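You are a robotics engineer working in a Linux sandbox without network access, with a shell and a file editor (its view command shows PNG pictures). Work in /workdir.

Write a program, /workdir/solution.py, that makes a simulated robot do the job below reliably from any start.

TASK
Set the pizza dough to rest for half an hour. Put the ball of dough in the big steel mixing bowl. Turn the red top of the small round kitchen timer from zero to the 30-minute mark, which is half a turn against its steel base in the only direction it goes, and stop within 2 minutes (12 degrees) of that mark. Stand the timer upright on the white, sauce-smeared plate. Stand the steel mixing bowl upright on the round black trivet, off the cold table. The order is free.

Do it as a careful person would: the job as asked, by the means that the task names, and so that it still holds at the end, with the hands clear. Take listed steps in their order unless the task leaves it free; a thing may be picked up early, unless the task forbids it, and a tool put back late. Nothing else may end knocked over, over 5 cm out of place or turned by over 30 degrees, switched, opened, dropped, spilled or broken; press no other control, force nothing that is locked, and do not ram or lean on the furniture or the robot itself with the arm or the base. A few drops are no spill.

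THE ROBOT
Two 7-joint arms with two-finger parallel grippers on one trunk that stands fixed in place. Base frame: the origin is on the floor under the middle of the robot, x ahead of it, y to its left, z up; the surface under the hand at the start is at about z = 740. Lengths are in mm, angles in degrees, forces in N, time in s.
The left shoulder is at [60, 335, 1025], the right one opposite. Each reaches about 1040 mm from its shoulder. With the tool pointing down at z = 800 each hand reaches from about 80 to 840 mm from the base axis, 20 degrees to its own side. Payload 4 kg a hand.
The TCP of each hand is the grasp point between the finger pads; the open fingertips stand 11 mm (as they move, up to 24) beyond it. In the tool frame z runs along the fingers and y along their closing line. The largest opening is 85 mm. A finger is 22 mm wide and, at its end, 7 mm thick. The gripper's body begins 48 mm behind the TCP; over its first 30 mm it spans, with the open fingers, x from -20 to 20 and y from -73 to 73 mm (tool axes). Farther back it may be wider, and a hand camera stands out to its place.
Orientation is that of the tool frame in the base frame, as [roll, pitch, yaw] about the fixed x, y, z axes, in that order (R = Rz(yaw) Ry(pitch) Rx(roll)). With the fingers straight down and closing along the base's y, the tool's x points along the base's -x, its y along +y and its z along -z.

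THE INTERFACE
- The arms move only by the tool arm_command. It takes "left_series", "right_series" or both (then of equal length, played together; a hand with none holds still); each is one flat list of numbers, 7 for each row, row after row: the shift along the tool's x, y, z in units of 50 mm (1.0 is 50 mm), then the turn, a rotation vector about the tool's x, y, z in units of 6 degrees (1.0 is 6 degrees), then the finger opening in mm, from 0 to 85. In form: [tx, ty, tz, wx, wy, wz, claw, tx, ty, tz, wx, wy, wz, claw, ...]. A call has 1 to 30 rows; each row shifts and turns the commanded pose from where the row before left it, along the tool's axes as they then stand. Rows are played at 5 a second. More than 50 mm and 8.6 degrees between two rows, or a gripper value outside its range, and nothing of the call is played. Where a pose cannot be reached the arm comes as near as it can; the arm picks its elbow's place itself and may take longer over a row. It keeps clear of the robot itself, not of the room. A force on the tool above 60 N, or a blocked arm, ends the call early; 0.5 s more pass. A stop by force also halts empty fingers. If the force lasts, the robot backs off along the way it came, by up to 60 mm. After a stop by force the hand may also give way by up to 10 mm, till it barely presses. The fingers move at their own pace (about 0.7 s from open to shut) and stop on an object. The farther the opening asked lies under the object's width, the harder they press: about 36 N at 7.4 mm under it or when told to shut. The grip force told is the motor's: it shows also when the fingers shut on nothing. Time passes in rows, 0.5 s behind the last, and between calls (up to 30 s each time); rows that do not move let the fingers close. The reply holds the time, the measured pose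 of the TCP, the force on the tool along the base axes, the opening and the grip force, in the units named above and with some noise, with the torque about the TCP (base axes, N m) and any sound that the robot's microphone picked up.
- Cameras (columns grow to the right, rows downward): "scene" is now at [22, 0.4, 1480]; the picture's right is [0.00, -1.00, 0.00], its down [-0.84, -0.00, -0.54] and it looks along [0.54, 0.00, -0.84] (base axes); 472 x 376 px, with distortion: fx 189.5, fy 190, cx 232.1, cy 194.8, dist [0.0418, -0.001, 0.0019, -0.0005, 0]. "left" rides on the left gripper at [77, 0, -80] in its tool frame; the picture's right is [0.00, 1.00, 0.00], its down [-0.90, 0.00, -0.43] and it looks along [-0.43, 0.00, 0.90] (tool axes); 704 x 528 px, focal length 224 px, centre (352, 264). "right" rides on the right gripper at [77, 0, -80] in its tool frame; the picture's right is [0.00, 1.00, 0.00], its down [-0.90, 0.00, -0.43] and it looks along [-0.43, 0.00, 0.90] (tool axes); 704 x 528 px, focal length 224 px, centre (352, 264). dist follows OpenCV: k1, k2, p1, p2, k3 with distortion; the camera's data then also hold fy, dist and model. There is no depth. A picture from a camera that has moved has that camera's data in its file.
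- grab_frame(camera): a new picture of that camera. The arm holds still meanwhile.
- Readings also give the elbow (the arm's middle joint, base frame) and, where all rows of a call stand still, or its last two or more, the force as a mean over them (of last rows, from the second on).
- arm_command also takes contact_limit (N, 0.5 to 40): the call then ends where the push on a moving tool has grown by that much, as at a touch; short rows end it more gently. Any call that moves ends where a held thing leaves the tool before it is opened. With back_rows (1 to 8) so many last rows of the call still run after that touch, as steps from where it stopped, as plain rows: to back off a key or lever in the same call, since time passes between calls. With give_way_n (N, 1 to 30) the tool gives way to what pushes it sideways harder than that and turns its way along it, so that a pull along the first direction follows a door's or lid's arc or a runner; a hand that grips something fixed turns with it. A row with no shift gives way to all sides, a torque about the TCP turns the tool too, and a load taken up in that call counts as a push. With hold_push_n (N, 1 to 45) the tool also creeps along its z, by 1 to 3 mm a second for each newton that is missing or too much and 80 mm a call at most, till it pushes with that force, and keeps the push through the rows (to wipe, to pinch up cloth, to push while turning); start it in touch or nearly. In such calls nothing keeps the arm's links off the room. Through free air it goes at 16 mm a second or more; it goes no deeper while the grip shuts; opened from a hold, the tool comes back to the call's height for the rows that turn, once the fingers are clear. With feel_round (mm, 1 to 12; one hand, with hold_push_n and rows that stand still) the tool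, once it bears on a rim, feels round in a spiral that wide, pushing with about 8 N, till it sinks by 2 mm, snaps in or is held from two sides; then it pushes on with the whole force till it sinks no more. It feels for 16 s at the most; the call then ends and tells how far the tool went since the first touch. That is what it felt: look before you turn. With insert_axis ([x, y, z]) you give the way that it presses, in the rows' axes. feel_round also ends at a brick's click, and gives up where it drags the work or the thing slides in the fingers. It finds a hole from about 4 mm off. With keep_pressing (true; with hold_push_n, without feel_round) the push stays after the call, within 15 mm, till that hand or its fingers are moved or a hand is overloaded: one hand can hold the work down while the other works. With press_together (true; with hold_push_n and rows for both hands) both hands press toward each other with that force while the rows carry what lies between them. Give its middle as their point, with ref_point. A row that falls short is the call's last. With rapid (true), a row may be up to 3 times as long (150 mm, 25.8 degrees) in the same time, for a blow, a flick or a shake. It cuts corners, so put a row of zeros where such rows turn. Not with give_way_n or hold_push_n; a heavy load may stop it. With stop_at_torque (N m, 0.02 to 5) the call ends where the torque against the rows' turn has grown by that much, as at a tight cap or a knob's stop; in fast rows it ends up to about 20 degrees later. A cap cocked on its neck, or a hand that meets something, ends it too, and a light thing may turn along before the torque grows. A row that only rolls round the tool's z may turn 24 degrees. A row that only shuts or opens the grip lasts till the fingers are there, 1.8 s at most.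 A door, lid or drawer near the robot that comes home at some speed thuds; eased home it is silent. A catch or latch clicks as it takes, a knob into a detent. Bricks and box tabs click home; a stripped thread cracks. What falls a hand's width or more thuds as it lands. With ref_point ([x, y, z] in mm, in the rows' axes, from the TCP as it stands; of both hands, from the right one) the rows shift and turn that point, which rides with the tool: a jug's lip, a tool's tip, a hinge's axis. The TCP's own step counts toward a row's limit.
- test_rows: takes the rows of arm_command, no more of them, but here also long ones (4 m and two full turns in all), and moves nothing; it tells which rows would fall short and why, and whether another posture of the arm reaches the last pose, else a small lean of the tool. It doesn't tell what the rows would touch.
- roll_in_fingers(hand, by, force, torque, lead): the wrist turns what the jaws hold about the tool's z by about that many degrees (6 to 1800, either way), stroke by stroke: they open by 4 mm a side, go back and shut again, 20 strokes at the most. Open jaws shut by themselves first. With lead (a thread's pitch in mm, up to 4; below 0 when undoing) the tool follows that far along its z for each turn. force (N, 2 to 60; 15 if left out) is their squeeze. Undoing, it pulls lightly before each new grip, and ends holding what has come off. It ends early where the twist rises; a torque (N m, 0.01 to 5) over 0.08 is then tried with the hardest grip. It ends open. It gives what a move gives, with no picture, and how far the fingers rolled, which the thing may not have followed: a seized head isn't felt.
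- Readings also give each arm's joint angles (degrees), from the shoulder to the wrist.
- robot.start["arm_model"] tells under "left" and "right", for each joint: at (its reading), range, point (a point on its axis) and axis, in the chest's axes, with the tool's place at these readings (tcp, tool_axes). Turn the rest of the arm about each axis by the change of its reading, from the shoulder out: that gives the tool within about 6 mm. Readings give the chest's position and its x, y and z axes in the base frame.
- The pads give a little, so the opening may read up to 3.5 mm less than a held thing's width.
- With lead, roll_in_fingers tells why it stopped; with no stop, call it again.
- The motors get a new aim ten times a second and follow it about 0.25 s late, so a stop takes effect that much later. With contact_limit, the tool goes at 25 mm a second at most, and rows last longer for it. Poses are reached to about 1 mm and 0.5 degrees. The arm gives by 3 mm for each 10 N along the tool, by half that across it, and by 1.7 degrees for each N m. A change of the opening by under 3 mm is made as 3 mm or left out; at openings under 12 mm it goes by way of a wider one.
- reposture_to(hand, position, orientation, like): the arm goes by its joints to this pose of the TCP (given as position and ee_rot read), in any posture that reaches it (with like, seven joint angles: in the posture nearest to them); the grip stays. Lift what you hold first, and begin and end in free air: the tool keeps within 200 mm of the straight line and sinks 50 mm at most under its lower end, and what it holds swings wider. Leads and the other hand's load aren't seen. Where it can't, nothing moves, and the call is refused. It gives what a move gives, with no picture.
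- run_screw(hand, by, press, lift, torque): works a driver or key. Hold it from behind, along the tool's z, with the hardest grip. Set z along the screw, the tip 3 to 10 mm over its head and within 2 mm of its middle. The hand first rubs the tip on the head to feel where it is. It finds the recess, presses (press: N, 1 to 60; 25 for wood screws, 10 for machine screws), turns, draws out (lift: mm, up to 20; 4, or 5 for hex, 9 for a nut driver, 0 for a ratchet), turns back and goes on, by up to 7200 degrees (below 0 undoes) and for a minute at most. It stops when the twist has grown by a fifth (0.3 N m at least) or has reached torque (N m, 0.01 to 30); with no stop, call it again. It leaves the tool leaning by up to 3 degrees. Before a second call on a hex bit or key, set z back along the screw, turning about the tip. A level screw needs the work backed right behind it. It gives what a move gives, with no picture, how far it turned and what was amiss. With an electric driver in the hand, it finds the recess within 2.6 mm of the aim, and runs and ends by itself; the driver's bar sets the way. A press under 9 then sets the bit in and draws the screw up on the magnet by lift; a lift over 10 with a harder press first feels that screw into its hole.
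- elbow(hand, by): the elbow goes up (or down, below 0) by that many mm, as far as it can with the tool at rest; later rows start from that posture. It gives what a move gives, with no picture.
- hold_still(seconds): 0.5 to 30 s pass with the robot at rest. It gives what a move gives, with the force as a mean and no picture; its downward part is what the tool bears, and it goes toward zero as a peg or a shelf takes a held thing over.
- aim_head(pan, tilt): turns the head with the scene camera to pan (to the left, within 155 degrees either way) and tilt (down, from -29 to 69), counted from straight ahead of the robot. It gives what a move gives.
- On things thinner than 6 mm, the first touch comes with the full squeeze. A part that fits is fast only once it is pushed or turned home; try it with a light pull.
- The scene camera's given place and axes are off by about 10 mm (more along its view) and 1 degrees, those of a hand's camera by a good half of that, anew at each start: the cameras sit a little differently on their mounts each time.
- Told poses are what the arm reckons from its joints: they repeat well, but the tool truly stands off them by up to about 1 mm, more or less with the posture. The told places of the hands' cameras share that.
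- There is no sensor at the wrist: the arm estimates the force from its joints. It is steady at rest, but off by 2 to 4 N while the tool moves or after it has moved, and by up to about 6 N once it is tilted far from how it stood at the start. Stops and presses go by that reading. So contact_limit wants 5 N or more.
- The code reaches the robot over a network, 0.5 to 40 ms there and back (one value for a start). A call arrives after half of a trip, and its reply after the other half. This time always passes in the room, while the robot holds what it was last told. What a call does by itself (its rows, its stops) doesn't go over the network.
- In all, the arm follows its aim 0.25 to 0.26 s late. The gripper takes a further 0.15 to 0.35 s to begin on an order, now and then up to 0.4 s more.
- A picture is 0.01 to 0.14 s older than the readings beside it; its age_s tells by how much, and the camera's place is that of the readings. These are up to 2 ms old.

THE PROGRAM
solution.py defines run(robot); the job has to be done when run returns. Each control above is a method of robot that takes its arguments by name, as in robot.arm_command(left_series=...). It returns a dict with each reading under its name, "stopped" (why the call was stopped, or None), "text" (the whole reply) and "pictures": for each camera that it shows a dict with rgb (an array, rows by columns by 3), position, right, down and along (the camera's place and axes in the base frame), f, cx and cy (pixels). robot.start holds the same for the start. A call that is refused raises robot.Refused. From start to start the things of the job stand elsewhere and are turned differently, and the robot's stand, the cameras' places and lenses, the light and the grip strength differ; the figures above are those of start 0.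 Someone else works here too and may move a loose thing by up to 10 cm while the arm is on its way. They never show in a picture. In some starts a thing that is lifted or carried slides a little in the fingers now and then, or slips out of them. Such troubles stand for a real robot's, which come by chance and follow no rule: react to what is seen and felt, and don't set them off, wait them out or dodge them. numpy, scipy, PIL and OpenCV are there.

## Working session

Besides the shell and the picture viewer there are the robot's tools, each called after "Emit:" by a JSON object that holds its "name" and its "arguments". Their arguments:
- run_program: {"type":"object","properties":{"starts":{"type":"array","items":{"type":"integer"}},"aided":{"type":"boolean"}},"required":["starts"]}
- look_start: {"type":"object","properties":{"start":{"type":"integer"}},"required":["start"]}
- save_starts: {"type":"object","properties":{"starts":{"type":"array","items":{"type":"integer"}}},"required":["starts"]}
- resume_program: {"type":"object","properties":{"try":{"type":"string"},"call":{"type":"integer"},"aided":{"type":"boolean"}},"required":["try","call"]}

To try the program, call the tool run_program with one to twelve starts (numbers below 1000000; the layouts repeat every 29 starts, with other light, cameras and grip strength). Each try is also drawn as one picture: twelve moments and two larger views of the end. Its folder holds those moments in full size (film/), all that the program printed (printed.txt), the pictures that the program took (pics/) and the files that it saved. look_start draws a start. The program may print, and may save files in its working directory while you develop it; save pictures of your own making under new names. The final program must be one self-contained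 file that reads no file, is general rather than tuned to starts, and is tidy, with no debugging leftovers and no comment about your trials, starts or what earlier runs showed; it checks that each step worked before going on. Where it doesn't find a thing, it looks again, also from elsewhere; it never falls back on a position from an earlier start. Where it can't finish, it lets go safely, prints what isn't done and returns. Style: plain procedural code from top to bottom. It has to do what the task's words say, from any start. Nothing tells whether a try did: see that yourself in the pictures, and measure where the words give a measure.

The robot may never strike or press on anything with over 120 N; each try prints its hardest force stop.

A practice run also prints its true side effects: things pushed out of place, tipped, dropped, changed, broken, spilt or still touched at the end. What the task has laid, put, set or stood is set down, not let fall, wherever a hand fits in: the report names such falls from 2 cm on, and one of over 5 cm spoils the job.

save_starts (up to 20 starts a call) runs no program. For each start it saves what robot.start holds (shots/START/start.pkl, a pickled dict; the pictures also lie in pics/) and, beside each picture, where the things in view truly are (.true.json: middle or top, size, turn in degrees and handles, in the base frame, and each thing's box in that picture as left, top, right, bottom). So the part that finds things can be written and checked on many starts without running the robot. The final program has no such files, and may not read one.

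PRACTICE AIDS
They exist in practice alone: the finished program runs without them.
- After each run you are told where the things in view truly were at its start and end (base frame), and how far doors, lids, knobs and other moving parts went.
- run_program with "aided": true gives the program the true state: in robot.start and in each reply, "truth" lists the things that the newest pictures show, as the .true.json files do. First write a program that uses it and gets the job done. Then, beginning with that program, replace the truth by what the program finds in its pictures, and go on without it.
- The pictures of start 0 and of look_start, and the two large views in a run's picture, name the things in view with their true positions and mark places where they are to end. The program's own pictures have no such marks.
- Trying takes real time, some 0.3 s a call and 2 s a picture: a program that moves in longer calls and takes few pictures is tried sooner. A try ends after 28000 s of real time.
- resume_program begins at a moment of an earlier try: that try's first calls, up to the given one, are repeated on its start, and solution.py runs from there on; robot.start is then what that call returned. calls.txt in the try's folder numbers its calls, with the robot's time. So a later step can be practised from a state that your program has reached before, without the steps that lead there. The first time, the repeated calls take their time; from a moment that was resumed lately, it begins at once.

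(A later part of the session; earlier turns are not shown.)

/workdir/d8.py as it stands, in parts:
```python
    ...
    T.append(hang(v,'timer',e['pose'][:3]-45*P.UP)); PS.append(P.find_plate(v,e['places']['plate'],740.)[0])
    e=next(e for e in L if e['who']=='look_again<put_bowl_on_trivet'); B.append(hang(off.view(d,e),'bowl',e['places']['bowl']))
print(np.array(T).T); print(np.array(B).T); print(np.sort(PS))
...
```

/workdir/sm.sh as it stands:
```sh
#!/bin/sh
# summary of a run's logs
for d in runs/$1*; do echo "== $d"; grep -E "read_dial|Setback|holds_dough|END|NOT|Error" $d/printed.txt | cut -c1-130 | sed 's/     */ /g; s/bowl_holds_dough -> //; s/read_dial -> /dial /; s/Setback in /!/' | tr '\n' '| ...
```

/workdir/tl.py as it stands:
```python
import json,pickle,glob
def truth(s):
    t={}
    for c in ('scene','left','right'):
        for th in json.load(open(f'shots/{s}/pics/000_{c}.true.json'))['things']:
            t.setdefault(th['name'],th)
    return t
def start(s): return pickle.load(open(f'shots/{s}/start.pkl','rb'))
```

Emit:
{"name": "run_program", "arguments": {"starts": [7037,99,11025], "aided": true}}

```text
start 7037: the program ran to its end; ended at 172 s after 104 calls; force stops 0; side effects: none; picture: runs/026_start7037/film.png
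truly, at the start (base frame, mm): dough ball middle [870.0, -50.0, 765.0]; steel mixing bowl middle [772.0, 242.0, 802.0], turned -4.0 degrees; dial middle [658.0, -27.0, 788.0], turned to 0.0 degrees (shut 0.0, open 355.0); kitchen timer middle [658.0, -27.0, 757.0], turned 125.0 degrees; side plate middle [580.0, -299.0, 750.0], turned -165.0 degrees; trivet middle [850.0, -230.0, 749.0], turned -90.0 degrees
truly, at the end (base frame, mm): dough ball middle [840.0, -230.0, 791.0]; steel mixing bowl middle [847.0, -230.0, 820.0], turned -6.0 degrees; dial middle [581.0, -297.0, 794.0], turned to 179.9 degrees (shut 0.0, open 355.0); kitchen timer middle [581.0, -297.0, 763.0], turned 102.0 degrees; side plate middle [580.0, -299.0, 750.0], turned -165.0 degrees; trivet middle [850.0, -230.0, 749.0], turned -90.0 degrees
truly, parts that move: dial turns from 0 (shut) to 355 (open) degrees: 0 at the start, 0 to 186.4 on the way, 179.9 at the end; kitchen scale tare button slides from 0 (shut) to 2 (open) mm: -0 at the start, -0 to -0 on the way, -0 at the end

start 99: the program ran to its end; ended at 507 s after 311 calls; force stops 0; side effects: none; picture: runs/026_start99/film.png
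truly, at the start (base frame, mm): dough ball middle [870.0, 50.0, 765.0]; steel mixing bowl middle [764.0, 311.0, 802.0], turned 72.0 degrees; dial middle [513.0, 212.0, 788.0], turned to 0.0 degrees (shut 0.0, open 355.0); kitchen timer middle [513.0, 212.0, 757.0], turned -91.0 degrees; side plate middle [620.0, 25.0, 750.0], turned 174.0 degrees; trivet middle [850.0, -130.0, 749.0], turned -90.0 degrees
truly, at the end (base frame, mm): dough ball middle [748.0, 257.0, 772.0]; steel mixing bowl middle [753.0, 260.0, 802.0], turned 80.0 degrees; dial middle [630.0, 20.0, 794.0], turned to 166.4 degrees (shut 0.0, open 355.0); kitchen timer middle [630.0, 20.0, 763.0], turned -96.0 degrees; side plate middle [620.0, 25.0, 750.0], turned 174.0 degrees; trivet middle [850.0, -130.0, 749.0], turned -90.0 degrees; kitchen scale tare button middle [754.0, -375.0, 759.0], slid to -0.0 (shut 0.0, open 2.0)
truly, parts that move: dial turns from 0 (shut) to 355 (open) degrees: 0 at the start, 0 to 184.8 on the way, 166.4 at the end; kitchen scale tare button slides from 0 (shut) to 2 (open) mm: -0 at the start, -0 to -0 on the way, -0 at the end

start 11025: the program ran to its end; ended at 174 s after 109 calls; force stops 0; side effects: none; picture: runs/026_start11025/film.png
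truly, at the start (base frame, mm): dough ball middle [770.0, -50.0, 765.0]; steel mixing bowl middle [719.0, 242.0, 802.0], turned 174.0 degrees; dial middle [594.0, -18.0, 788.0], turned to 0.0 degrees (shut 0.0, open 355.0); kitchen timer middle [594.0, -18.0, 757.0], turned 135.0 degrees; side plate middle [440.0, -364.0, 750.0], turned 84.0 degrees; trivet middle [750.0, -230.0, 749.0], turned -90.0 degrees
truly, at the end (base frame, mm): dough ball middle [741.0, -232.0, 790.0]; steel mixing bowl middle [745.0, -230.0, 820.0], turned 178.0 degrees; dial middle [445.0, -362.0, 794.0], turned to 174.5 degrees (shut 0.0, open 355.0); kitchen timer middle [445.0, -362.0, 763.0], turned 90.0 degrees; side plate middle [440.0, -364.0, 750.0], turned 84.0 degrees; trivet middle [750.0, -230.0, 749.0], turned -90.0 degrees; kitchen scale tare button middle [654.0, -475.0, 759.0], slid to -0.0 (shut 0.0, open 2.0); kitchen scale middle [740.0, -420.0, 749.0], turned -90.0 degrees
truly, parts that move: dial turns from 0 (shut) to 355 (open) degrees: 0 at the start, 0 to 180.9 on the way, 174.5 at the end; kitchen scale tare button slides from 0 (shut) to 2 (open) mm: -0 at the start, -0 to -0 on the way, -0 at the end
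```

```bash
cd /workdir && ./sm.sh 026; grep -A9 -m1 "lift<" runs/026_start7037/printed.txt | cut -c1-135; grep -B3 -m1 "^Setback.*left the tool" runs/026_start11025/printed.txt | cut -c1-135
```

```text
== runs/026_start11025
 False | False | True | dial 179.0 178.2| True | True |END clock 174.2 calls 109 cpu 8.0|

== runs/026_start7037
 False | False | True | dial 185.0 183.8| True | True |END clock 171.8 calls 104 cpu 8.2|

== runs/026_start99
 False | False | True | dial 180.0 179.1| True |!put_bowl_on_trivet: a hand can't reach its goal| True |!put_bowl_on_trivet: a hand can't reach its goal| True |!put_bowl_on_trivet: a hand can't reach its goal| True |!put_bowl_on_trivet: a hand can't reach its goal| True | dial 183.0 182.3| True |!put_bowl_on_trivet: a hand can't reach its goal| True |!put_bowl_on_trivet: a hand can't reach its goal| True |!put_bowl_on_trivet: a hand can't reach its goal| True |!put_bowl_on_trivet: a hand can't reach its goal| True |NOT done: the timer at 30 minutes|NOT done: the bowl on the trivet|END clock 506.6 calls 311 cpu 18.3|

#15 t33.9 lift<put_timer_on_plate R [656.4 -26.1 832.1] F[-1.  -2.  -4.2] gap 61.2/42.4 T[657.0, -26.0, 804.0]/0
     timer_slide -> 0 
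#17 t37.0 carry_over<put_timer_on_plate R [ 579.2 -296.5  832.3] F[-1.3  0.2 -1.8] gap 61.2/42.2 T[579.0, -297.0, 804.0]/0
     plate #18r 0.48 [ 582. -296.  740.] err [2. 3.] 
#19 t40.1 lower<put_timer_on_plate R [ 579.7 -296.5  791.9] F[-0.2  1.7 -1. ] gap 61.2/42.3 T[580.0, -297.0, 764.0]/0 stopped in row 13
     lower -> 0.8999999999999773 
#20 t41.2 set_jaws<release<put_timer_on_plate R [ 579.9 -296.5  792. ] F[-0.1  1.4  0.8] gap 85.3/0.0 T[580.0, -297.0, 763.0]/0
#21 t42.9 rise<release<put_timer_on_plate R [ 579.7 -296.   930.4] F[-1.  -1.4  0.2] gap 85.3/0.0 T[580.0, -297.0, 763.0]/0
#22 t45.2 survey L [ 479.7  261.4 1079.9] F[1.3 0.5 0.4] gap 85.3/0.0 R [ 481.4 -260.5 1079. ] F[-1.5 -0.4 -0.3] gap 85.3/0.2
     bowl #23l 0.69 [771. 243. 740.] err [-1.  1.] 
```

```bash
cd /workdir && grep -B9 -A5 -m1 "^Setback" runs/026_start99/printed.txt | sed -E 's/<put_bowl_on_trivet//' | cut -c1-420
```

```text
#91 t155.9 close_in L [765.  434.5 851.7] F[ 1.3 -0.8  3.7] gap 60.5/0.1 R [767.2 191.5 854.7] F[-0.5 -2.8  0.5] gap 60.1/0.1 T[764.0, 311.0, 802.0]/0
#92 t157.4 set_jaws<take_hold L [764.7 439.4 850.7] F[1.9 2.5 2.1] gap 19.1/34.6 R [768.  187.8 852.1] F[ 0.2 -6.1 -0.9] gap 20.0/35.0 T[765.0, 314.0, 803.0]/0
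#93 t158.3 draw L [751.4 443.9 850.7] F[4.1 1.9 2.8] gap 19.1/35.1 R [754.5 192.4 852.1] F[ 2.  -6.9  0.1] gap 20.0/34.6 T[751.0, 319.0, 803.0]/0
#94 t159.8 lift L [750.3 444.7 894.7] F[ 2.4  3.3 -5.3] gap 18.5/35.2 R [752.4 192.5 894.6] F[-0.1 -6.4 -3.9] gap 20.0/34.3 T[748.0, 318.0, 844.0]/1
#95 t163.3 put_bowl_on_trivet L [809.5 182.4 894.4] F[ 0.2  2.1 -2.4] gap 18.0/34.6 R [812.1 -69.9 895.1] F[ 1.5 -5.7 -4.3] gap 20.0/35.5 T[808.0, 55.0, 844.0]/2
     trivet #96r 0.70 [ 852. -132.  740.] err [ 2. -2.] 
#97 t164.6 put_bowl_on_trivet L [818.8 140.9 894.2] F[-0.7  3.6 -4.2] gap 18.0/35.2 R [ 820.8 -111.3  895.7] F[ 1.  -4.7 -5.2] gap 20.0/34.7 T[817.0, 13.0, 844.0]/2
     trivet #98r 0.67 [ 852. -130.  740.] err [2. 0.] 
#99 t167.2 put_bowl_on_trivet L [841.9  -0.4 895.4] F[ 0.4  3.1 -3.2] gap 17.6/34.5 R [ 846.1 -252.7  898.1] F[ 1.9 -3.2 -5.2] gap 20.0/34.2 T[842.0, -129.0, 846.0]/2 left hand out of reach, approached as far as the arm can: row 9 (row 9: joint 1 at its end (1 is at the shoulder); short by 7.0 mm and 0.0 degrees)
Setback in put_bowl_on_trivet: a hand can't reach its goal
#100 t167.9 let_go L [842.3   0.2 898.5] F[ 1.7  1.9 -5.4] gap 18.0/34.6 R [ 846.5 -252.2  900.4] F[ 1.3 -4.2 -4.2] gap 20.0/34.4
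#101 t173.0 let_go L [747.7 443.1 889.3] F[-0.1  4.7 -2.4] gap 17.2/34.9 R [751.8 192.  904.7] F[  2.7 -10.   -5.9] gap 21.1/35.0
#102 t176.1 lower<let_go L [747.6 442.9 849.2] F[ 1.5  0.1 -0.2] gap 16.7/35.0 R [752.8 192.  862.6] F[ 2.  -2.3 -1.2] gap 20.9/34.2 stopped in row 13 (left hand): the force on the tool changed by as much as was asked; the commanded pose now lies on the row's line, as far along as the tool got
     lower -> 3.900000000000034 
#103 t178.1 set_jaws<release<let_go L [746.7 442.4 848.8] F[ 2.2 -0.9  1.8] gap 85.1/0.0 R [752.9 192.3 864.2] F[ 1.2 -2.1 -0.9] gap 85.1/0.1
```

```bash
cd /workdir && python - <<'EOF'
import tl,re,glob
st=tl.start(0)['arm_model']
for h in ('left','right'):
    m=st[h]; js=m['joints'] if 'joints' in m else m
    print(h,[j['range'] for j in js])
for s in (12,19):
    for l in open(f'runs/014_start{s}/printed.txt'):
        if re.match(r'#\d+ \S+ (survey|start_up|lower<put_bowl|put_bowl)',l): print(s,*l.split()[:3:2],*[[round(float(x)) for x in j.split()] for j in re.findall(r'J\[([^]]*)\]',l)])
EOF
grep -h "out of reach" runs/01[467]*/printed.txt | sed -E 's/^(#[0-9]+) \S+ (\S+).*(left|right) hand out of reach[^(]*/\2 \3/' | cut -c1-160 | sort | uniq -c | sort -rn | head
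```

```text
Traceback (most recent call last):
  File "<stdin>", line 5, in <module>
TypeError: string indices must be integers, not 'str'
```

```bash
cd /workdir && ls && cat build.sh && cat src/a_head.py && cat src/c_move.py
```

```text
build.sh
cal.pkl
cal.py
cal2.pkl
cal2.py
cal3.pkl
cal3.py
d1.py
d2.py
d3.py
d4.py
d5.py
d6.py
d7.py
d8.py
data.py
e1.py
e2.py
e3.py
e4.py
e5.py
e6.py
e7.py
ev.py
kin.py
lib0.py
libk.py
mk.py
mont.py
off.py
pics
prog.py
rep.py
runs
shots
sm.sh
sol_v1.py
solution.py
src
src_old
start0
tl.py
v1.py
v2.py
v3.py
v4.py
v5.py
v6.py
x1.py
x2.py
x3.py
x4.py
x5.py
xhead.py
#!/bin/sh
cd /workdir
cat src/a_head.py src/b_see.py src/c_move.py src/d_job.py > prog.py
if [ "$1" = final ]; then cp prog.py solution.py; else cat prog.py src/z_dev.py > solution.py; fi
python -c "import solution"
"""Rest the pizza dough: timer on the plate at 30 minutes, dough in the bowl, bowl on the trivet.

Lengths are in mm, angles in degrees and forces in N, in the robot's base frame.
The place of a thing is the middle of its foot.
The pose of a hand is (x, y, z, heading, tilt, cant): the fingers are tilted from straight down
toward the heading, and the whole hand is then canted about that level direction.
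"""
from types import SimpleNamespace

import cv2
import numpy as np
from scipy import ndimage
from scipy.optimize import least_squares
from scipy.spatial.transform import Rotation

# The table and the things on it.
TABLE_Z = 740.0
WORK_MIDDLE, WORK_HALF = (670.0, -30.0), (330.0, 510.0)
BOWL_RADIUS, BOWL_WALL_RADIUS, BOWL_HEIGHT = 129.0, 121.0, 125.0
PLATE_RADIUS, PLATE_HEIGHT, PLATE_FLOOR = 99.0, 20.0, 6.0
TRIVET_RADIUS, TRIVET_HEIGHT = 90.0, 18.0
DOUGH_RADIUS, DOUGH_HEIGHT = 60.0, 57.0
DOUGH_WEIGHT, BOWL_WEIGHT = 5.5, 4.0
TIMER_RADIUS, TIMER_HEIGHT = 31.0, 57.0
TIMER_CAP = [(29.1, 50.4), (27.6, 56.7)]  # outline: radius, height
TIMER_MARK, TIMER_RUN_DOWN = 180.0, 0.1  # degrees, and degrees a second
OBSTACLES = {"timer": (TIMER_RADIUS, TIMER_HEIGHT), "dough": (DOUGH_RADIUS, DOUGH_HEIGHT),
             "bowl": (BOWL_RADIUS, BOWL_HEIGHT)}
SUPPORTS = {"timer": ("plate", PLATE_FLOOR), "bowl": ("trivet", TRIVET_HEIGHT)}

# The robot.
HANDS = ("left", "right")
SIDE = {"left": 1.0, "right": -1.0}
SHOULDER = {"left": np.array([60.0, 335.0, 1025.0]), "right": np.array([60.0, -335.0, 1025.0])}
UP = np.array([0.0, 0.0, 1.0])
OPEN = 85.0
UPPER_ARM, FOREARM, WRIST_TO_TCP = 421.0, 314.0, 310.0
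LINK_LOADS = (48.7, 29.3, 10.3)  # the arm's own weight, as it acts at the ends of those three links
SHOULDER_TORQUE = 33.2  # N m that a shoulder lifts with ease
WRIST_RANGE = (290.0, 724.0)  # distances from the shoulder that keep the elbow off its stops
CAMERA_AT = np.array([77.0, 0.0, -80.0])
CAMERA_AXES = np.array([[0.0, -0.9032, -0.4292], [1.0, 0.0, 0.0], [0.0, -0.4292, 0.9032]])
# Straight edges in the outline of one half of the open gripper, in the tool frame.
GRIPPER_EDGES = np.array([[[11.4, 43.4, 8.5], [11.6, 48.7, 8.1]],
                          [[-6.1, 42.6, 11.5], [5.9, 42.6, 11.6]],
                          [[-10.4, 42.6, -24.0], [-10.1, 42.6, 8.0]],
                          [[10.7, 10.0, -47.8], [10.9, 15.0, -47.9]],
                          [[11.8, 74.3, -38.5], [13.1, 71.9, -51.5]]])
# Outermost points of the fingers, knuckles, camera and wrist, in the tool frame.
HAND_OUTLINE = np.array([(x, side * y, z) for side in (1, -1) for x, y, z in (
    [(-11, 52, 11), (11, 52, 11), (-20, 75, -35), (20, 75, -35), (-20, 75, -78), (20, 75, -78),
     (92, 0, -70), (92, 50, -70), (102, 0, -105), (102, 50, -105)]
    + [(48 * np.cos(a), 48 * np.sin(a), z) for a in np.linspace(0, np.pi, 7) for z in range(-80, -300, -20)])])

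# The way of working. Poses are the left hand's; the right hand's are their mirror images.
PARKED = (450, 430, 1060, 0, 25)
LOOKOUTS = [(480, 260, 1080, 0, 30), (400, 200, 1080, -15, 5),
            (590, 180, 1070, -15, 25), (470, 400, 1060, -30, 20)]
TRAVEL_Z = TABLE_Z + 190.0
CLEARANCE = 27.0  # under a carried load, which may slide down in the fingers
TOUCH = 8.0
TRIES = 4
TIMER_CARRY_HEIGHT, TIMER_WIND_HEIGHT = 45.0, 58.5  # the pads hold cap and base, or the cap alone
WIND_TO = TIMER_MARK + 8.0  # the timer runs down while the rest of the job is done
DOUGH_GRIP_HEIGHT, DOUGH_HANG = 25.0, 50.0  # of the TCP over the dough's foot: sunk in, and bearing it
DOUGH_PRESS = 20.0  # the hand is sent this much deeper, since the arm gives
DOUGH_PINCH = (18.0, 13.0)  # openings for lifting and for carrying; dough flows out of a steady grip
RIM_GRIP_HEIGHT, RIM_CANT, RIM_OPENING = 112.0, 22.0, 60.0
BOWL_SWING = np.array([8.0, 0.0, 0.0])  # the foot of a carried bowl hangs this far ahead of the hands


class Setback(Exception):
    """A step did not go as planned."""


# ---------------------------------------------------------------- geometry

def direction(degrees):
    """Level unit vectors at these bearings."""
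    angle = np.radians(degrees)
    return np.stack([np.cos(angle), np.sin(angle), np.zeros_like(angle)], axis=-1)


def bearing(vector):
    return np.degrees(np.arctan2(vector[1], vector[0]))


def wrap(degrees):
    return (degrees + 180) % 360 - 180


def apart(a, b):
    """Level distance between two points."""
    return float(np.hypot(a[0] - b[0], a[1] - b[1]))


def at_height(point, z):
    return np.array([point[0], point[1], z], dtype=float)


def rings(place, outline):
    """Points on a round thing whose outline is a list of (radius, height)."""
    around = direction(np.arange(0.0, 360.0, 7.5))
    return np.concatenate([place + radius * around + height * UP for radius, height in outline])


def tool_axes(pose):
    heading, tilt, cant = pose[3:]
    return Rotation.from_euler("ZXY", [heading, cant, -tilt], degrees=True).as_matrix() * [1, -1, -1]


def make_pose(point, heading, tilt=0.0, cant=0.0):
    return np.array([*point, heading, tilt, cant], dtype=float)


def shifted(poses, shift):
    """The hands' poses, all moved by the same vector."""
    return {hand: pose + np.append(shift, np.zeros(3)) for hand, pose in poses.items()}


def drawn_back(poses, distance):
    """The hands' poses, each moved back along its own fingers."""
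    return {hand: make_pose(pose[:3] - distance * tool_axes(pose)[:, 2], *pose[3:])
            for hand, pose in poses.items()}


def lifted_to(poses, z):
    """The hands' poses, raised to a height where they are below it."""
    return {hand: make_pose(at_height(pose, max(pose[2], z)), *pose[3:]) for hand, pose in poses.items()}


def mirrored(pose):
    return {hand: np.append(pose, 0.0) * [1, SIDE[hand], 1, SIDE[hand], 1, 1] for hand in HANDS}


# ---------------------------------------------------------------- moving

def arm_heading(hand, point):
    return bearing(np.subtract(point[:3], SHOULDER[hand]))


def measured_pose(bot, hand):
    """The hand's pose as read, its heading counted the way round that the last joint has turned."""
    position = bot.reading[hand + "_position"]
    axes = Rotation.from_euler("xyz", bot.reading[hand + "_ee_rot"], degrees=True).as_matrix()
    heading, cant, lean = Rotation.from_matrix(axes * [1, -1, -1]).as_euler("ZXY", degrees=True)
    rolled = arm_heading(hand, position) - SIDE[hand] * bot.reading[hand + "_joint angles"][6]
    return make_pose(position, rolled + wrap(heading - rolled), -lean, cant)


def rows_along(path, opening):
    rows = []
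    for here, there in zip(path, path[1:]):
        into_tool = tool_axes(here).T
        shift = into_tool @ (there[:3] - here[:3])
        turn = Rotation.from_matrix(into_tool @ tool_axes(there)).as_rotvec(degrees=True)
        rows += [*shift / 50, *turn / 6, opening]
    return [round(float(number), 6) for number in rows]


def try_move(bot, goals, step=40.0, turn=7.0, **options):
    """Move hands straight to poses, by at most step and turn a row. Tell whether all rows were played."""
    ways = [goal - bot.aim[hand] for hand, goal in goals.items()]
    count = int(max(max(np.linalg.norm(way[:3]) / step, np.linalg.norm(way[3:]) / turn) for way in ways)) + 1
    paths = {hand: np.linspace(bot.aim[hand], goal, count + 1) for hand, goal in goals.items()}
    for first in range(0, count, 30):
        series = {hand + "_series": rows_along(path[first:first + 31], bot.opening[hand])
                  for hand, path in paths.items()}
        bot.reading = bot.robot.arm_command(**series, **options)
        if bot.reading["stopped"] or "out of reach" in bot.reading["text"]:
            bot.aim.update({hand: measured_pose(bot, hand) for hand in goals})
            return False
    bot.aim.update(goals)
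    return True


def move(bot, goals, **options):
    if not try_move(bot, goals, **options):
        raise Setback(bot.reading["stopped"] or "a hand can't reach its goal")


def aims(bot, hands):
    return {hand: bot.aim[hand] for hand in hands}


def set_jaws(bot, hands, opening):
    bot.opening.update(dict.fromkeys(hands, opening))
    try_move(bot, aims(bot, hands))


def holds(bot, hand, least=5.0, most=OPEN):
    """Whether the jaws press on something whose width is in this range."""
    return least < bot.reading[hand + "_finger_gap"] < most and bot.reading[hand + "_grasp_force"] > 1.0


def rise(bot):
    """Lift empty hands straight up, clear of everything on the table."""
    for _ in range(3):
        low = [hand for hand in HANDS if bot.aim[hand][2] < TRAVEL_Z - 5]
        if low:
            try_move(bot, lifted_to(aims(bot, low), TRAVEL_Z), step=25.0)
            bot.aim.update({hand: measured_pose(bot, hand) for hand in low})


def travel(bot, goals, opening):
    """Take empty hands over the things on the table to above their goals; a hand with none is parked."""
    rise(bot)
    bot.opening.update(dict.fromkeys(goals, opening))
    if len(goals) == 1:
        move(bot, {hand: pose for hand, pose in mirrored(PARKED).items() if hand not in goals})
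    move(bot, lifted_to(goals, TRAVEL_Z))


def lower(bot, goals, leeway):
    """Lower a load toward the poses in which it should rest, until it is felt to. Give how much higher that is."""
    for limit in (TOUCH - 2, TOUCH + 3):
        try_move(bot, shifted(goals, -leeway * UP), step=4.0, contact_limit=limit)
        higher = np.mean([measured_pose(bot, hand)[2] - goal[2] for hand, goal in goals.items()])
        if higher < 4 or not all(holds(bot, hand) for hand in goals):
            break
    return higher


def release(bot, opening=OPEN):
    set_jaws(bot, list(bot.taken_at), opening)
    bot.taken_at = {}
    rise(bot)


def let_go(bot):
    """End with open, empty hands clear of the table. A load that is still held is set down first."""
    holding = [hand for hand in bot.taken_at if holds(bot, hand)]
    if holding:
        height = bot.aim[holding[0]][2]
        if len(holding) == len(bot.taken_at):
            height = max(height, bot.carried_at)
            try_move(bot, lifted_to(aims(bot, holding), height), step=15.0)
            try_move(bot, lifted_to(bot.taken_at, height), step=20.0)
        lower(bot, shifted(aims(bot, holding), (bot.taken_at[holding[0]][2] - height) * UP), 6.0)
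        release(bot)
    bot.taken_at = {}
    rise(bot)
    set_jaws(bot, HANDS, OPEN)


# ---------------------------------------------------------------- planning

def spare_reach(poses):
    """How far the wrists are, at the least, from the ends of their range."""
    spans = [np.linalg.norm(wrist[:3] - SHOULDER[hand]) for hand, wrist in drawn_back(poses, WRIST_TO_TCP).items()]
    return min(min(spans) - WRIST_RANGE[0], WRIST_RANGE[1] - max(spans))


def spare_torque(poses, weight):
    """What the most burdened shoulder has left, in N m, while the hands share a weight."""
    torques = []
    for hand, wrist in drawn_back(poses, WRIST_TO_TCP).items():
        out, up = apart(wrist, SHOULDER[hand]), wrist[2] - SHOULDER[hand][2]
        span = np.hypot(out, up)
        bend = np.arccos(min(1.0, (span ** 2 + UPPER_ARM ** 2 - FOREARM ** 2) / (2 * span * UPPER_ARM)))
        elbow_out = UPPER_ARM * np.cos(np.arctan2(up, out) + bend)
        tcp_out = (poses[hand][:3] - SHOULDER[hand]) @ direction(arm_heading(hand, wrist))
        torques.append(np.diff([0, elbow_out, out, tcp_out]) @ LINK_LOADS + tcp_out * weight / len(poses))
    return SHOULDER_TORQUE - max(torques) / 1000


def room_beside(pose, **places):
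    """How near a hand comes to the named things on its way straight down to a pose."""
    room = np.inf
    for thing, place in places.items():
        radius, height = OBSTACLES[thing]
        x, y, z = (pose[:3] + HAND_OUTLINE @ tool_axes(pose).T - place).T
        room = min(room, np.maximum(np.hypot(x, y) - radius, z - height).min())
    return room


def choose_pose(hand, point, tilts, **places):
    """The easiest pose at a point that the hand reaches from above, clear of the named things; or None."""
    choices = []
    for tilt in tilts:
        for aside in range(-120, 121, 10):
            pose = make_pose(point, arm_heading(hand, point) + aside, tilt)
            spare = min(spare_reach({hand: pose}), spare_reach(lifted_to({hand: pose}, TRAVEL_Z)) + 8)
            room = room_beside(pose, **places)
            if spare > 0 and room > 14:
                cramped = max(0, 15 - spare) + max(0, 45 - room) + 3 * max(0, 26 - room)
                choices.append((tilt + 0.1 * abs(aside) + cramped, pose))
    return min(choices, key=lambda choice: choice[0], default=(0, None))[1]


def needed(plan, what):
    if plan is None:
        raise Setback(f"there is no safe way to {what}")
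    return plan


def rim_pose(bowl, hand, azimuth, tilt):
    """Jaws astride the bowl's rim, canted to follow its wall."""
    point = bowl + BOWL_WALL_RADIUS * direction(azimuth) + RIM_GRIP_HEIGHT * UP
    return make_pose(point, azimuth - 90 * SIDE[hand], tilt, -RIM_CANT * SIDE[hand])


def bowl_grip(bowl, tilt):
    return {hand: rim_pose(bowl, hand, 90 * SIDE[hand], tilt) for hand in HANDS}


def way_in(poses, weight, **places):
    """The shortest way over the table toward the robot after which a weight can be lifted, or None."""
    for length in range(0, 201, 15):
        for azimuth in (160.0, 180.0):
            nearer = shifted(poses, length * direction(azimuth))
            if spare_torque(nearer, weight) > 0 and all(room_beside(pose, **places) > 18 for pose in nearer.values()):
                return length * direction(azimuth)
    return None


def plan_timer(timer, plate, **places):
    """A hand, its grip on the timer and its pose on the plate; or None."""
    for hand in ("right", "left"):
        grip = choose_pose(hand, timer + TIMER_CARRY_HEIGHT * UP, range(0, 58, 2), **places)
        if grip is not None:
            rest = choose_pose(hand, plate + (PLATE_FLOOR + TIMER_CARRY_HEIGHT) * UP, [grip[4]], **places)
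            if rest is not None:
                return hand, grip, rest
    return None


def plan_dough(dough, bowl):
    """The left hand's grip on the dough, its way in and its pose in the bowl; or None."""
    grip = choose_pose("left", dough + DOUGH_GRIP_HEIGHT * UP, range(24, 62, 2), bowl=bowl)
    rest = choose_pose("left", bowl + DOUGH_HANG * UP, range(20, 38, 2))
    if grip is None or rest is None:
        return None
    if room_beside(grip, bowl=bowl) < 24 or spare_torque({"left": rest}, DOUGH_WEIGHT) < 0:
        return None
    way = way_in(lifted_to({"left": grip}, dough[2] + DOUGH_HANG), DOUGH_WEIGHT, bowl=bowl)
    return None if way is None else (grip, way, rest)


def plan_bowl(bowl, trivet):
    """The hands' tilt on the rim that serves best at both ends of the bowl's way."""
    def ease(tilt):
        grips = [bowl_grip(place, tilt) for place in (bowl, trivet + 2 * TRIVET_HEIGHT * UP)]
        return min(20.0, *map(spare_reach, grips), 40 * spare_torque(grips[1], BOWL_WEIGHT + DOUGH_WEIGHT))

    return max((40.0, 45.0, 50.0, 55.0), key=ease)


def lift_needed(start, end, radius, **places):
    """How high over the table the foot of a load must be to pass the named things on a straight way."""
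    heights = [PLATE_HEIGHT]
    for thing, place in places.items():
        passing = min(apart(point, place) for point in np.linspace(start, end, 40))
        if passing < min(radius + OBSTACLES[thing][0] + 10, apart(place, start)):
            heights.append(place[2] - TABLE_Z + OBSTACLES[thing][1])
    return max(heights) + CLEARANCE
```

```bash
cd /workdir && cat src/d_job.py && cat src/z_dev.py
```

```text
# ---------------------------------------------------------------- keeping track of things

def look(bot, hand):
    """A new view from a hand's camera. The first one also calibrates that camera."""
    picture = bot.robot.grab_frame(camera=hand)["pictures"][hand]
    if hand not in bot.mount:
        bot.mount[hand] = fit_camera_mount([bot.robot.start["pictures"][hand], picture])
        bot.table_colour[hand] = measure_table_colour(make_view(picture, bot.mount[hand], np.ones(3)))
    view = make_view(picture, bot.mount[hand], bot.table_colour[hand])
    hide_gripper(view, measured_pose(bot, hand), bot.reading[hand + "_finger_gap"])
    return view


def where(bot, thing):
    if thing not in bot.places:
        raise Setback(f"the {thing} is nowhere to be seen")
    return bot.places[thing]


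def places_of(bot, *things):
    return {thing: bot.places[thing] for thing in things if thing in bot.places}


def within(bot, thing, other, distance):
    return thing in bot.places and other in bot.places and apart(bot.places[thing], bot.places[other]) < distance


def locate(bot, thing, views, near=None):
    """Note where the views show a thing, near a place or anywhere. Tell whether they show it."""
    finder, least_near, least_anywhere = FINDERS[thing]
    if thing != "bowl" and "bowl" in bot.places:
        views = [without_bowl(view, bot.places["bowl"]) for view in views]
    searches = [(near, TABLE_Z if near is None else near[2])]
    support, height = SUPPORTS.get(thing, (None, 0.0))
    if near is None and support in bot.places:
        searches.append((bot.places[support], TABLE_Z + height))
    score, place = max((finder(view, *search) for view in views for search in searches), key=lambda find: find[0])
    if score < (least_anywhere if near is None else least_near):
        return False
    bot.places[thing] = place
    place[2] = TABLE_Z + height * within(bot, thing, support, 70)
    return True


def account_for(bot, thing, views):
    """Locate a thing anywhere, the dough also inside the bowl and the trivet also hidden under it."""
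    if thing == "dough" and "bowl" in bot.places:
        bowl = bot.places["bowl"]
        if bowl_holds_dough(min(views, key=lambda view: apart(view.position, bowl)), bowl):
            bot.places["dough"] = bowl
            return True
    return locate(bot, thing, views) or (thing == "trivet" and within(bot, "trivet", "bowl", 70))


def survey(bot):
    """Look the table over, and from further lookouts as long as something is missing."""
    rise(bot)
    bot.opening = dict.fromkeys(HANDS, OPEN)
    missing = list(FINDERS)
    for lookout in LOOKOUTS:
        try_move(bot, mirrored(lookout))
        views = [look(bot, hand) for hand in HANDS]
        missing = [thing for thing in missing if not account_for(bot, thing, views)]
        if not missing:
            break
    for thing in missing:
        bot.places.pop(thing, None)


def look_again(bot, thing, *cameras):
    """Find a thing anew, with one group of hands' cameras after the other. Give how far off it was."""
    before = where(bot, thing)
    if not any(locate(bot, thing, [look(bot, hand) for hand in hands], before) for hands in cameras):
        raise Setback(f"the {thing} is no longer where it was")
    return apart(before, bot.places[thing])


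def close_in(bot, thing, stages, opening=OPEN, slack=10.0):
    """Bring open hands up to a thing in stages, aiming each stage by a new look."""
    planned = where(bot, thing)
    travel(bot, stages[0], opening)
    for number, stage in enumerate(stages):
        before = bot.places[thing]
        views = [look(bot, hand) for hand in stage]
        if not locate(bot, thing, views, before) or apart(before, bot.places[thing]) > (slack if number else 25):
            raise Setback(f"the {thing} is no longer where it was")
        if number == 0 and thing != "bowl" and locate(bot, "bowl", views, where(bot, "bowl")):
            if min(room_beside(pose, bowl=bot.places["bowl"]) for pose in stages[-1].values()) < 3:
                raise Setback("the bowl has come into the way")
        move(bot, shifted(stage, bot.places[thing] - planned), step=5.0, contact_limit=TOUCH)


def take_hold(bot, hands, opening, widths):
    """Shut the jaws on a thing whose width is in the given range."""
    set_jaws(bot, hands, opening)
    if not all(holds(bot, hand, *widths) for hand in hands):
        set_jaws(bot, hands, OPEN)
        raise Setback("the jaws did not get a proper hold")
    bot.taken_at = aims(bot, hands)
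    bot.carried_at = bot.aim[hands[0]][2]


def draw(bot, way):
    """Draw what is held over the table."""
    if way.any():
        move(bot, shifted(bot.taken_at, way), step=12.0)
        bot.taken_at = aims(bot, bot.taken_at)


def lift(bot, height):
    bot.carried_at = max(pose[2] for pose in bot.taken_at.values()) + height
    move(bot, lifted_to(bot.taken_at, bot.carried_at), step=max(10.0, height / 8))


def carry_over(bot, target, hand, pose):
    """Carry a load to a pose over its target, and follow the target until it is seen to stay put."""
    planned = where(bot, target)
    for _ in range(TRIES):
        move(bot, shifted({hand: pose}, bot.places[target] - planned), step=25.0)
        if not holds(bot, hand):
            raise Setback("the load has slipped out of the jaws")
        moved = look_again(bot, target, [hand], [other for other in HANDS if other != hand])
        if moved < 6:
            return
        if moved > 108:
            raise Setback(f"the load may be pushing the {target} along")
    raise Setback(f"the {target} keeps moving")


# ---------------------------------------------------------------- the timer

def timer_stages(hand, grip):
    """Above the timer, astride it, and astride it again after a look from there."""
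    return [lifted_to({hand: grip}, TABLE_Z + 110), {hand: grip}, {hand: grip}]


def timer_is_on_plate(bot):
    return within(bot, "timer", "plate", 30)


def timer_slide(bot, hand):
    """How far the held timer is seen to have slid down in the fingers."""
    view, foot = look(bot, hand), bot.aim[hand][:3] - TIMER_CARRY_HEIGHT * UP
    return max(range(-8, 33, 4), key=lambda slide: find_timer(view, foot, foot[2] - slide)[0])


def put_timer_on_plate(bot):
    timer, plate, others = where(bot, "timer"), where(bot, "plate"), places_of(bot, "bowl", "dough")
    hand, grip, rest = needed(plan_timer(timer, plate, **others), "carry the timer to the plate")
    stages = timer_stages(hand, grip)
    if apart(timer, plate) < PLATE_RADIUS + TIMER_RADIUS + 15:
        stages.pop()  # it may lean on the plate's rim, and is then not recognised from close by
    close_in(bot, "timer", stages)
    take_hold(bot, [hand], 0.0, (55, 76))
    lift(bot, lift_needed(timer, plate, 50, **others))
    if timer_slide(bot, hand) > 10:
        raise Setback("the timer has slid down in the jaws")
    carry_over(bot, "plate", hand, make_pose(at_height(rest, bot.carried_at), *rest[3:]))
    lower(bot, shifted(aims(bot, [hand]), (rest[2] - bot.carried_at) * UP), 8.0)
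    if not holds(bot, hand):
        raise Setback("the timer has slipped out of the jaws")
    release(bot)


def timer_bounds(bot):
    """The least and the most that the timer is wound by now, going by its last reading."""
    reading, clock = bot.timer_read
    least = max(0.0, reading - TIMER_RUN_DOWN * (bot.reading["clock"] - clock))
    return least, least + bot.turned_since_read


def timer_is_set(bot):
    return all(abs(bound - TIMER_MARK) < 9 for bound in timer_bounds(bot))


def timer_is_dealt_with(bot):
    """A timer that neither hand's camera can read is left as it was turned."""
    return timer_is_set(bot) or bot.failed_readings >= len(HANDS)


def read_timer(bot, hand):
    """Roll the open jaws round the timer to read it from all sides. This also finds its exact middle."""
    over = bot.aim[hand][:3]
    sightings = []
    for rolls in (range(-150, 151, 60), range(120, -121, -60)):
        for roll in rolls:
            move(bot, {hand: make_pose(over, arm_heading(hand, over) + roll)}, turn=18.0)
            view = look(bot, hand)
            if locate(bot, "timer", [view], bot.places["timer"]):
                sightings.append((view, bot.places["timer"]))
            if apart(bot.places["timer"], over) > 12:
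                raise Setback("the timer has been moved")
        reading = read_dial(sightings, *timer_bounds(bot)) if len(sightings) >= 6 else None
        if reading is not None:
            bot.places["timer"] = np.median([place for _, place in sightings], axis=0)
            bot.timer_read, bot.turned_since_read = (reading, bot.reading["clock"]), 0.0
            return
    bot.failed_readings += 1
    raise Setback("the timer can't be read")


def turn_cap(bot, hand, angle):
    """Turn the cap clockwise, pressing it down so that friction keeps the base from turning along."""
    over = bot.places["timer"] + TIMER_WIND_HEIGHT * UP
    heading = arm_heading(hand, over) + angle / 2
    move(bot, {hand: make_pose(bot.aim[hand][:3], heading)}, turn=18.0)
    move(bot, {hand: make_pose(over, heading)})
    try:
        set_jaws(bot, [hand], 0.0)
        if not holds(bot, hand, 55, 68):
            raise Setback("the jaws did not get hold of the timer's cap")
        push = min(0.75 * bot.reading[hand + "_grasp_force"], 35.0)
        standing = rows_along([bot.aim[hand]] * 6, 0.0)
        bot.reading = bot.robot.arm_command(**{hand + "_series": standing}, hold_push_n=push)
        bot.turned_since_read += angle
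        move(bot, {hand: make_pose(over, heading - angle)}, turn=10.0, hold_push_n=push)
    finally:
        set_jaws(bot, [hand], OPEN)
        rise(bot)


def set_timer(bot):
    """Turn the cap by what is lacking and read the dial, until it shows the mark."""
    over = where(bot, "timer") + TIMER_WIND_HEIGHT * UP
    hand, other = sorted(HANDS, key=lambda hand: apart(SHOULDER[hand], over))
    if bot.failed_readings and choose_pose(other, over, [0]) is not None:
        hand = other
    if min(room_beside(make_pose(over, roll), **places_of(bot, "bowl", "dough")) for roll in range(0, 360, 15)) < 8:
        raise Setback("there is no room to turn the timer")
    for _ in range(6):
        over = bot.places["timer"] + TIMER_WIND_HEIGHT * UP
        close_in(bot, "timer", timer_stages(hand, make_pose(over, arm_heading(hand, over))))
        if bot.turned_since_read:
            read_timer(bot, hand)
        lacking = WIND_TO - timer_bounds(bot)[1]
        if lacking < 9.5:
            return
        turn_cap(bot, hand, lacking)
    raise Setback("the cap does not follow the hand")


# ---------------------------------------------------------------- the dough and the bowl

def bowl_stands_well(bot, bowl):
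    """Whether a bowl at this place is within reach of both hands and lets the dough be put in."""
    return (spare_reach(bowl_grip(bowl, 50)) > 5
            and (dough_is_in_bowl(bot) or "dough" not in bot.places
                 or plan_dough(bot.places["dough"], bowl) is not None))


def slide_bowl(bot):
    """Draw the bowl by its rim over the table to a place where it stands well."""
    bowl, plate = where(bot, "bowl"), where(bot, "plate")
    ways = (length * direction(azimuth) for length in (60, 100, 150) for azimuth in (180.0, 150.0, 120.0, 210.0))
    way = needed(next((way for way in ways if apart(bowl + way, plate) > BOWL_RADIUS + PLATE_RADIUS + 20
                       and bowl_stands_well(bot, bowl + 0.7 * way)), None), "move the bowl")
    grip = {"left": rim_pose(bowl, "left", bearing(way) % 360, 0.0)}
    close_in(bot, "bowl", [drawn_back(grip, 55), grip], RIM_OPENING)
    take_hold(bot, ["left"], 0.0, (6, 34))
    draw(bot, way)
    release(bot, RIM_OPENING)
    survey(bot)


def dough_is_in_bowl(bot):
    return within(bot, "dough", "bowl", 1)


def put_dough_in_bowl(bot):
    """The dough is wider than the jaws, so they are sunk into it and pinch it."""
    if "dough" in bot.places and not bowl_stands_well(bot, where(bot, "bowl")):
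        slide_bowl(bot)
    bowl = where(bot, "bowl")
    grip, way, rest = needed(plan_dough(where(bot, "dough"), bowl), "take the dough")
    stages = [lifted_to({"left": grip}, TABLE_Z + DOUGH_HEIGHT + over) for over in (80, 35)]
    close_in(bot, "dough", stages, slack=20.0)
    move(bot, shifted(aims(bot, ["left"]), (grip[2] - DOUGH_PRESS - bot.aim["left"][2]) * UP), step=8.0)
    take_hold(bot, ["left"], DOUGH_PINCH[0], (5, OPEN))
    for _ in range(TRIES):
        if bot.reading["left_finger_gap"] > DOUGH_PINCH[0] + 12:
            set_jaws(bot, ["left"], DOUGH_PINCH[0])
    draw(bot, (TABLE_Z + DOUGH_HANG - bot.aim["left"][2]) * UP)
    draw(bot, way)
    lift(bot, BOWL_HEIGHT + CLEARANCE)
    bot.opening["left"] = DOUGH_PINCH[1]
    carry_over(bot, "bowl", "left", make_pose(at_height(bot.places["bowl"], bot.carried_at), *rest[3:]))
    rest = shifted(aims(bot, ["left"]), (rest[2] - bot.aim["left"][2]) * UP)
    move(bot, shifted(rest, 35 * UP), step=25.0)
    try_move(bot, rest, step=5.0, contact_limit=TOUCH)
    release(bot)


def bowl_is_on_trivet(bot):
    return within(bot, "bowl", "trivet", 28)


def put_bowl_on_trivet(bot):
    """The hands take the rim from both sides, so that the bowl stays level."""
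    if spare_reach(bowl_grip(where(bot, "bowl"), 55)) < 0:
        slide_bowl(bot)
    bowl, trivet = where(bot, "bowl"), where(bot, "trivet")
    height = lift_needed(bowl, trivet, 100, **places_of(bot, "timer", "dough"))
    tilt = plan_bowl(bowl, trivet)
    grip = bowl_grip(bowl, tilt)
    way = needed(way_in(grip, BOWL_WEIGHT + DOUGH_WEIGHT), "lift the bowl")
    close_in(bot, "bowl", [drawn_back(grip, 60), grip], RIM_OPENING)
    take_hold(bot, HANDS, 0.0, (6, 34))
    if apart(bowl, trivet) > BOWL_RADIUS + TRIVET_RADIUS:
        draw(bot, way)
        bot.places["bowl"] = bot.places["bowl"] + way
    lift(bot, TABLE_Z + height - bowl[2])
    # The bowl hides the trivet once it is over it, so the last looks are taken from just short of there.
    for short in (190, 150, 150, 150):
        way = bot.places["bowl"] - bot.places["trivet"]
        if apart(way, (0, 0)) < short - 1:
            break
        bot.places["bowl"] = bot.places["trivet"] + short * direction(bearing(way)) + height * UP
        move(bot, bowl_grip(bot.places["bowl"], tilt), step=18.0)
        if look_again(bot, "trivet", ["right"], ["left"]) < 6 and short < 190:
            break
    bot.places["bowl"] = bot.places["trivet"] + TRIVET_HEIGHT * UP
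    rest = bowl_grip(bot.places["bowl"] - BOWL_SWING, tilt)
    move(bot, shifted(rest, (height - TRIVET_HEIGHT) * UP), step=18.0)
    higher = lower(bot, rest, 14.0)
    if not all(holds(bot, hand) for hand in HANDS):
        raise Setback("the bowl has slipped out of the jaws")
    if higher < -11:
        raise Setback("the trivet is not under the bowl")
    release(bot, RIM_OPENING)


# ---------------------------------------------------------------- the job

def see_to(bot, step, is_done):
    """Do a step and look the table over, until the step is seen to be done or its tries are used up."""
    for _ in range(TRIES):
        if is_done(bot):
            return
        try:
            step(bot)
        except (Setback, bot.robot.Refused) as setback:
            print(f"Setback in {step.__name__}: {setback}")
            let_go(bot)
        survey(bot)


def start_up(robot):
    """Set up the record of the robot and the table, and bring the arms into an elbow-up posture."""
    bot = SimpleNamespace(robot=robot, reading=robot.start, opening=dict.fromkeys(HANDS, OPEN), aim={},
                          mount={}, table_colour={}, places={}, taken_at={}, carried_at=TRAVEL_Z,
                          timer_read=(0.0, 0.0), turned_since_read=0.0, failed_readings=0)
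    for hand, pose in mirrored(PARKED).items():
        angles = Rotation.from_matrix(tool_axes(pose)).as_euler("xyz", degrees=True)
        try:
            bot.reading = robot.reposture_to(hand=hand, position=pose[:3].tolist(), orientation=angles.tolist(),
                                             like=[-20, 0, 0, 110, 0, 45, 0])
        except robot.Refused as refusal:
            print(f"The {hand} arm keeps its posture: {refusal}")
    bot.aim = {hand: measured_pose(bot, hand) for hand in HANDS}
    return bot


def run(robot):
    bot = start_up(robot)
    survey(bot)
    for last_round in (False, True):  # the second round mends what is still undone or has been upset since
        see_to(bot, put_timer_on_plate, timer_is_on_plate)
        see_to(bot, put_dough_in_bowl, dough_is_in_bowl)
        see_to(bot, set_timer, timer_is_dealt_with)
        if dough_is_in_bowl(bot) or last_round:
            see_to(bot, put_bowl_on_trivet, bowl_is_on_trivet)
    goals = {"the dough in the bowl": dough_is_in_bowl, "the timer at 30 minutes": timer_is_set,
             "the timer on the plate": timer_is_on_plate, "the bowl on the trivet": bowl_is_on_trivet}
    for words, is_done in goals.items():
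        print("Done:" if is_done(bot) else "NOT done:", words)


# ======== development wrapper
import pickle as _pk, time as _tm, sys as _sys
np.set_printoptions(precision=1, suppress=True, linewidth=220)
_N={'bowl':'steel mixing bowl','plate':'side plate','trivet':'trivet','dough':'dough ball','timer':'kitchen timer'}
_S=dict(truth={},n=0,log=[],clock=0,J=False)
def _note(r):
    t=r.get('truth')
    if t:
        if isinstance(t,dict): t=t['things']
        _S['truth'].update({x['name']:x for x in t})
def _who():
    f=_sys._getframe(2); out=[]
    while f and f.f_code.co_name not in ('see_to','run'):
        if f.f_code.co_name not in ('try_move','move') and f.f_code.co_name[0] not in '<_': out.append(f.f_code.co_name)
        f=f.f_back
    return '<'.join(out)
class _Proxy:
    def __init__(s,robot): s._r=robot; s.start=robot.start; s.Refused=robot.Refused; _note(robot.start)
    def __getattr__(s,name):
        def _call(**kw):
            r=getattr(s._r,name)(**kw); _S['n']+=1; _note(r)
            if name!='grab_frame':
                _S['clock']=r['clock']
                hs=[h for h in HANDS if h+'_series' in kw or kw.get('hand')==h]
                extra=[l for l in r['text'].split('\n') if l and not l.startswith(('left_','right_','chest','head','clock','left joints','right joints'))]
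                w=_who(); k='dough' if 'put_dough' in w and 'slide' not in w else 'bowl' if 'bowl' in w else 'timer' if 'timer' in w else None
                t=_S['truth'].get(_N.get(k))
                if t: extra.insert(0,f"T{t['centre']}/{t.get('tilt','')}")
                print(f"#{_S['n']} t{r['clock']} {_who()}",*[f"{h[0].upper()} {np.array(r[h+'_position'])} F{np.array(r[h+'_ft_force'])} gap {r[h+'_finger_gap']}/{r[h+'_grasp_force']}"+(f" J{np.array(r[h+'_joint angles'])}" if _S.get('J') else '')+"" for h in hs],*extra)
            return r
        return _call
_look=look
def look(bot,hand):
    v=_look(bot,hand); v.n=_S['n']; v.hand=hand
    _S['log'].append(dict(n=v.n,hand=hand,who=_who(),clock=_S['clock'],mount=bot.mount[hand],tc=bot.table_colour[hand],pose=measured_pose(bot,hand),gap=bot.reading[hand+'_finger_gap'],truth=dict(_S['truth']),places=dict(bot.places)))
    return v
def _wrapf(k,f):
    def _g(view,near,foot):
        s,p=f(view,near,foot); t=_S['truth'].get(_N[k])
        print(f"     {k} #{view.n}{view.hand[0]} {s:.2f} {p}", '' if t is None or p is None else f"err {(p-t['centre'])[:2]}", 'LOW' if s<FINDERS[k][1] else '')
        return s,p
    return _g
FINDERS={k:(_wrapf(k,f),*l) for k,(f,*l) in FINDERS.items()}
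def _tell(name):
    f=globals()[name]
    def _g(*a,**k):
        r=f(*a,**k); print('    ',name,'->',r,_S['truth'].get('dial',{}).get('now','') if name=='read_dial' else ''); return r
    globals()[name]=_g
for _n in ('read_dial','bowl_holds_dough','lower','lift_needed','timer_slide'): _tell(_n)
_run=run
def run(robot):
    try: _run(_Proxy(robot))
    finally:
        _pk.dump(_S['log'],open('log.pkl','wb')); print('END clock',_S['clock'],'calls',_S['n'],'cpu',round(_tm.process_time(),1)); print(' '*2600)
```

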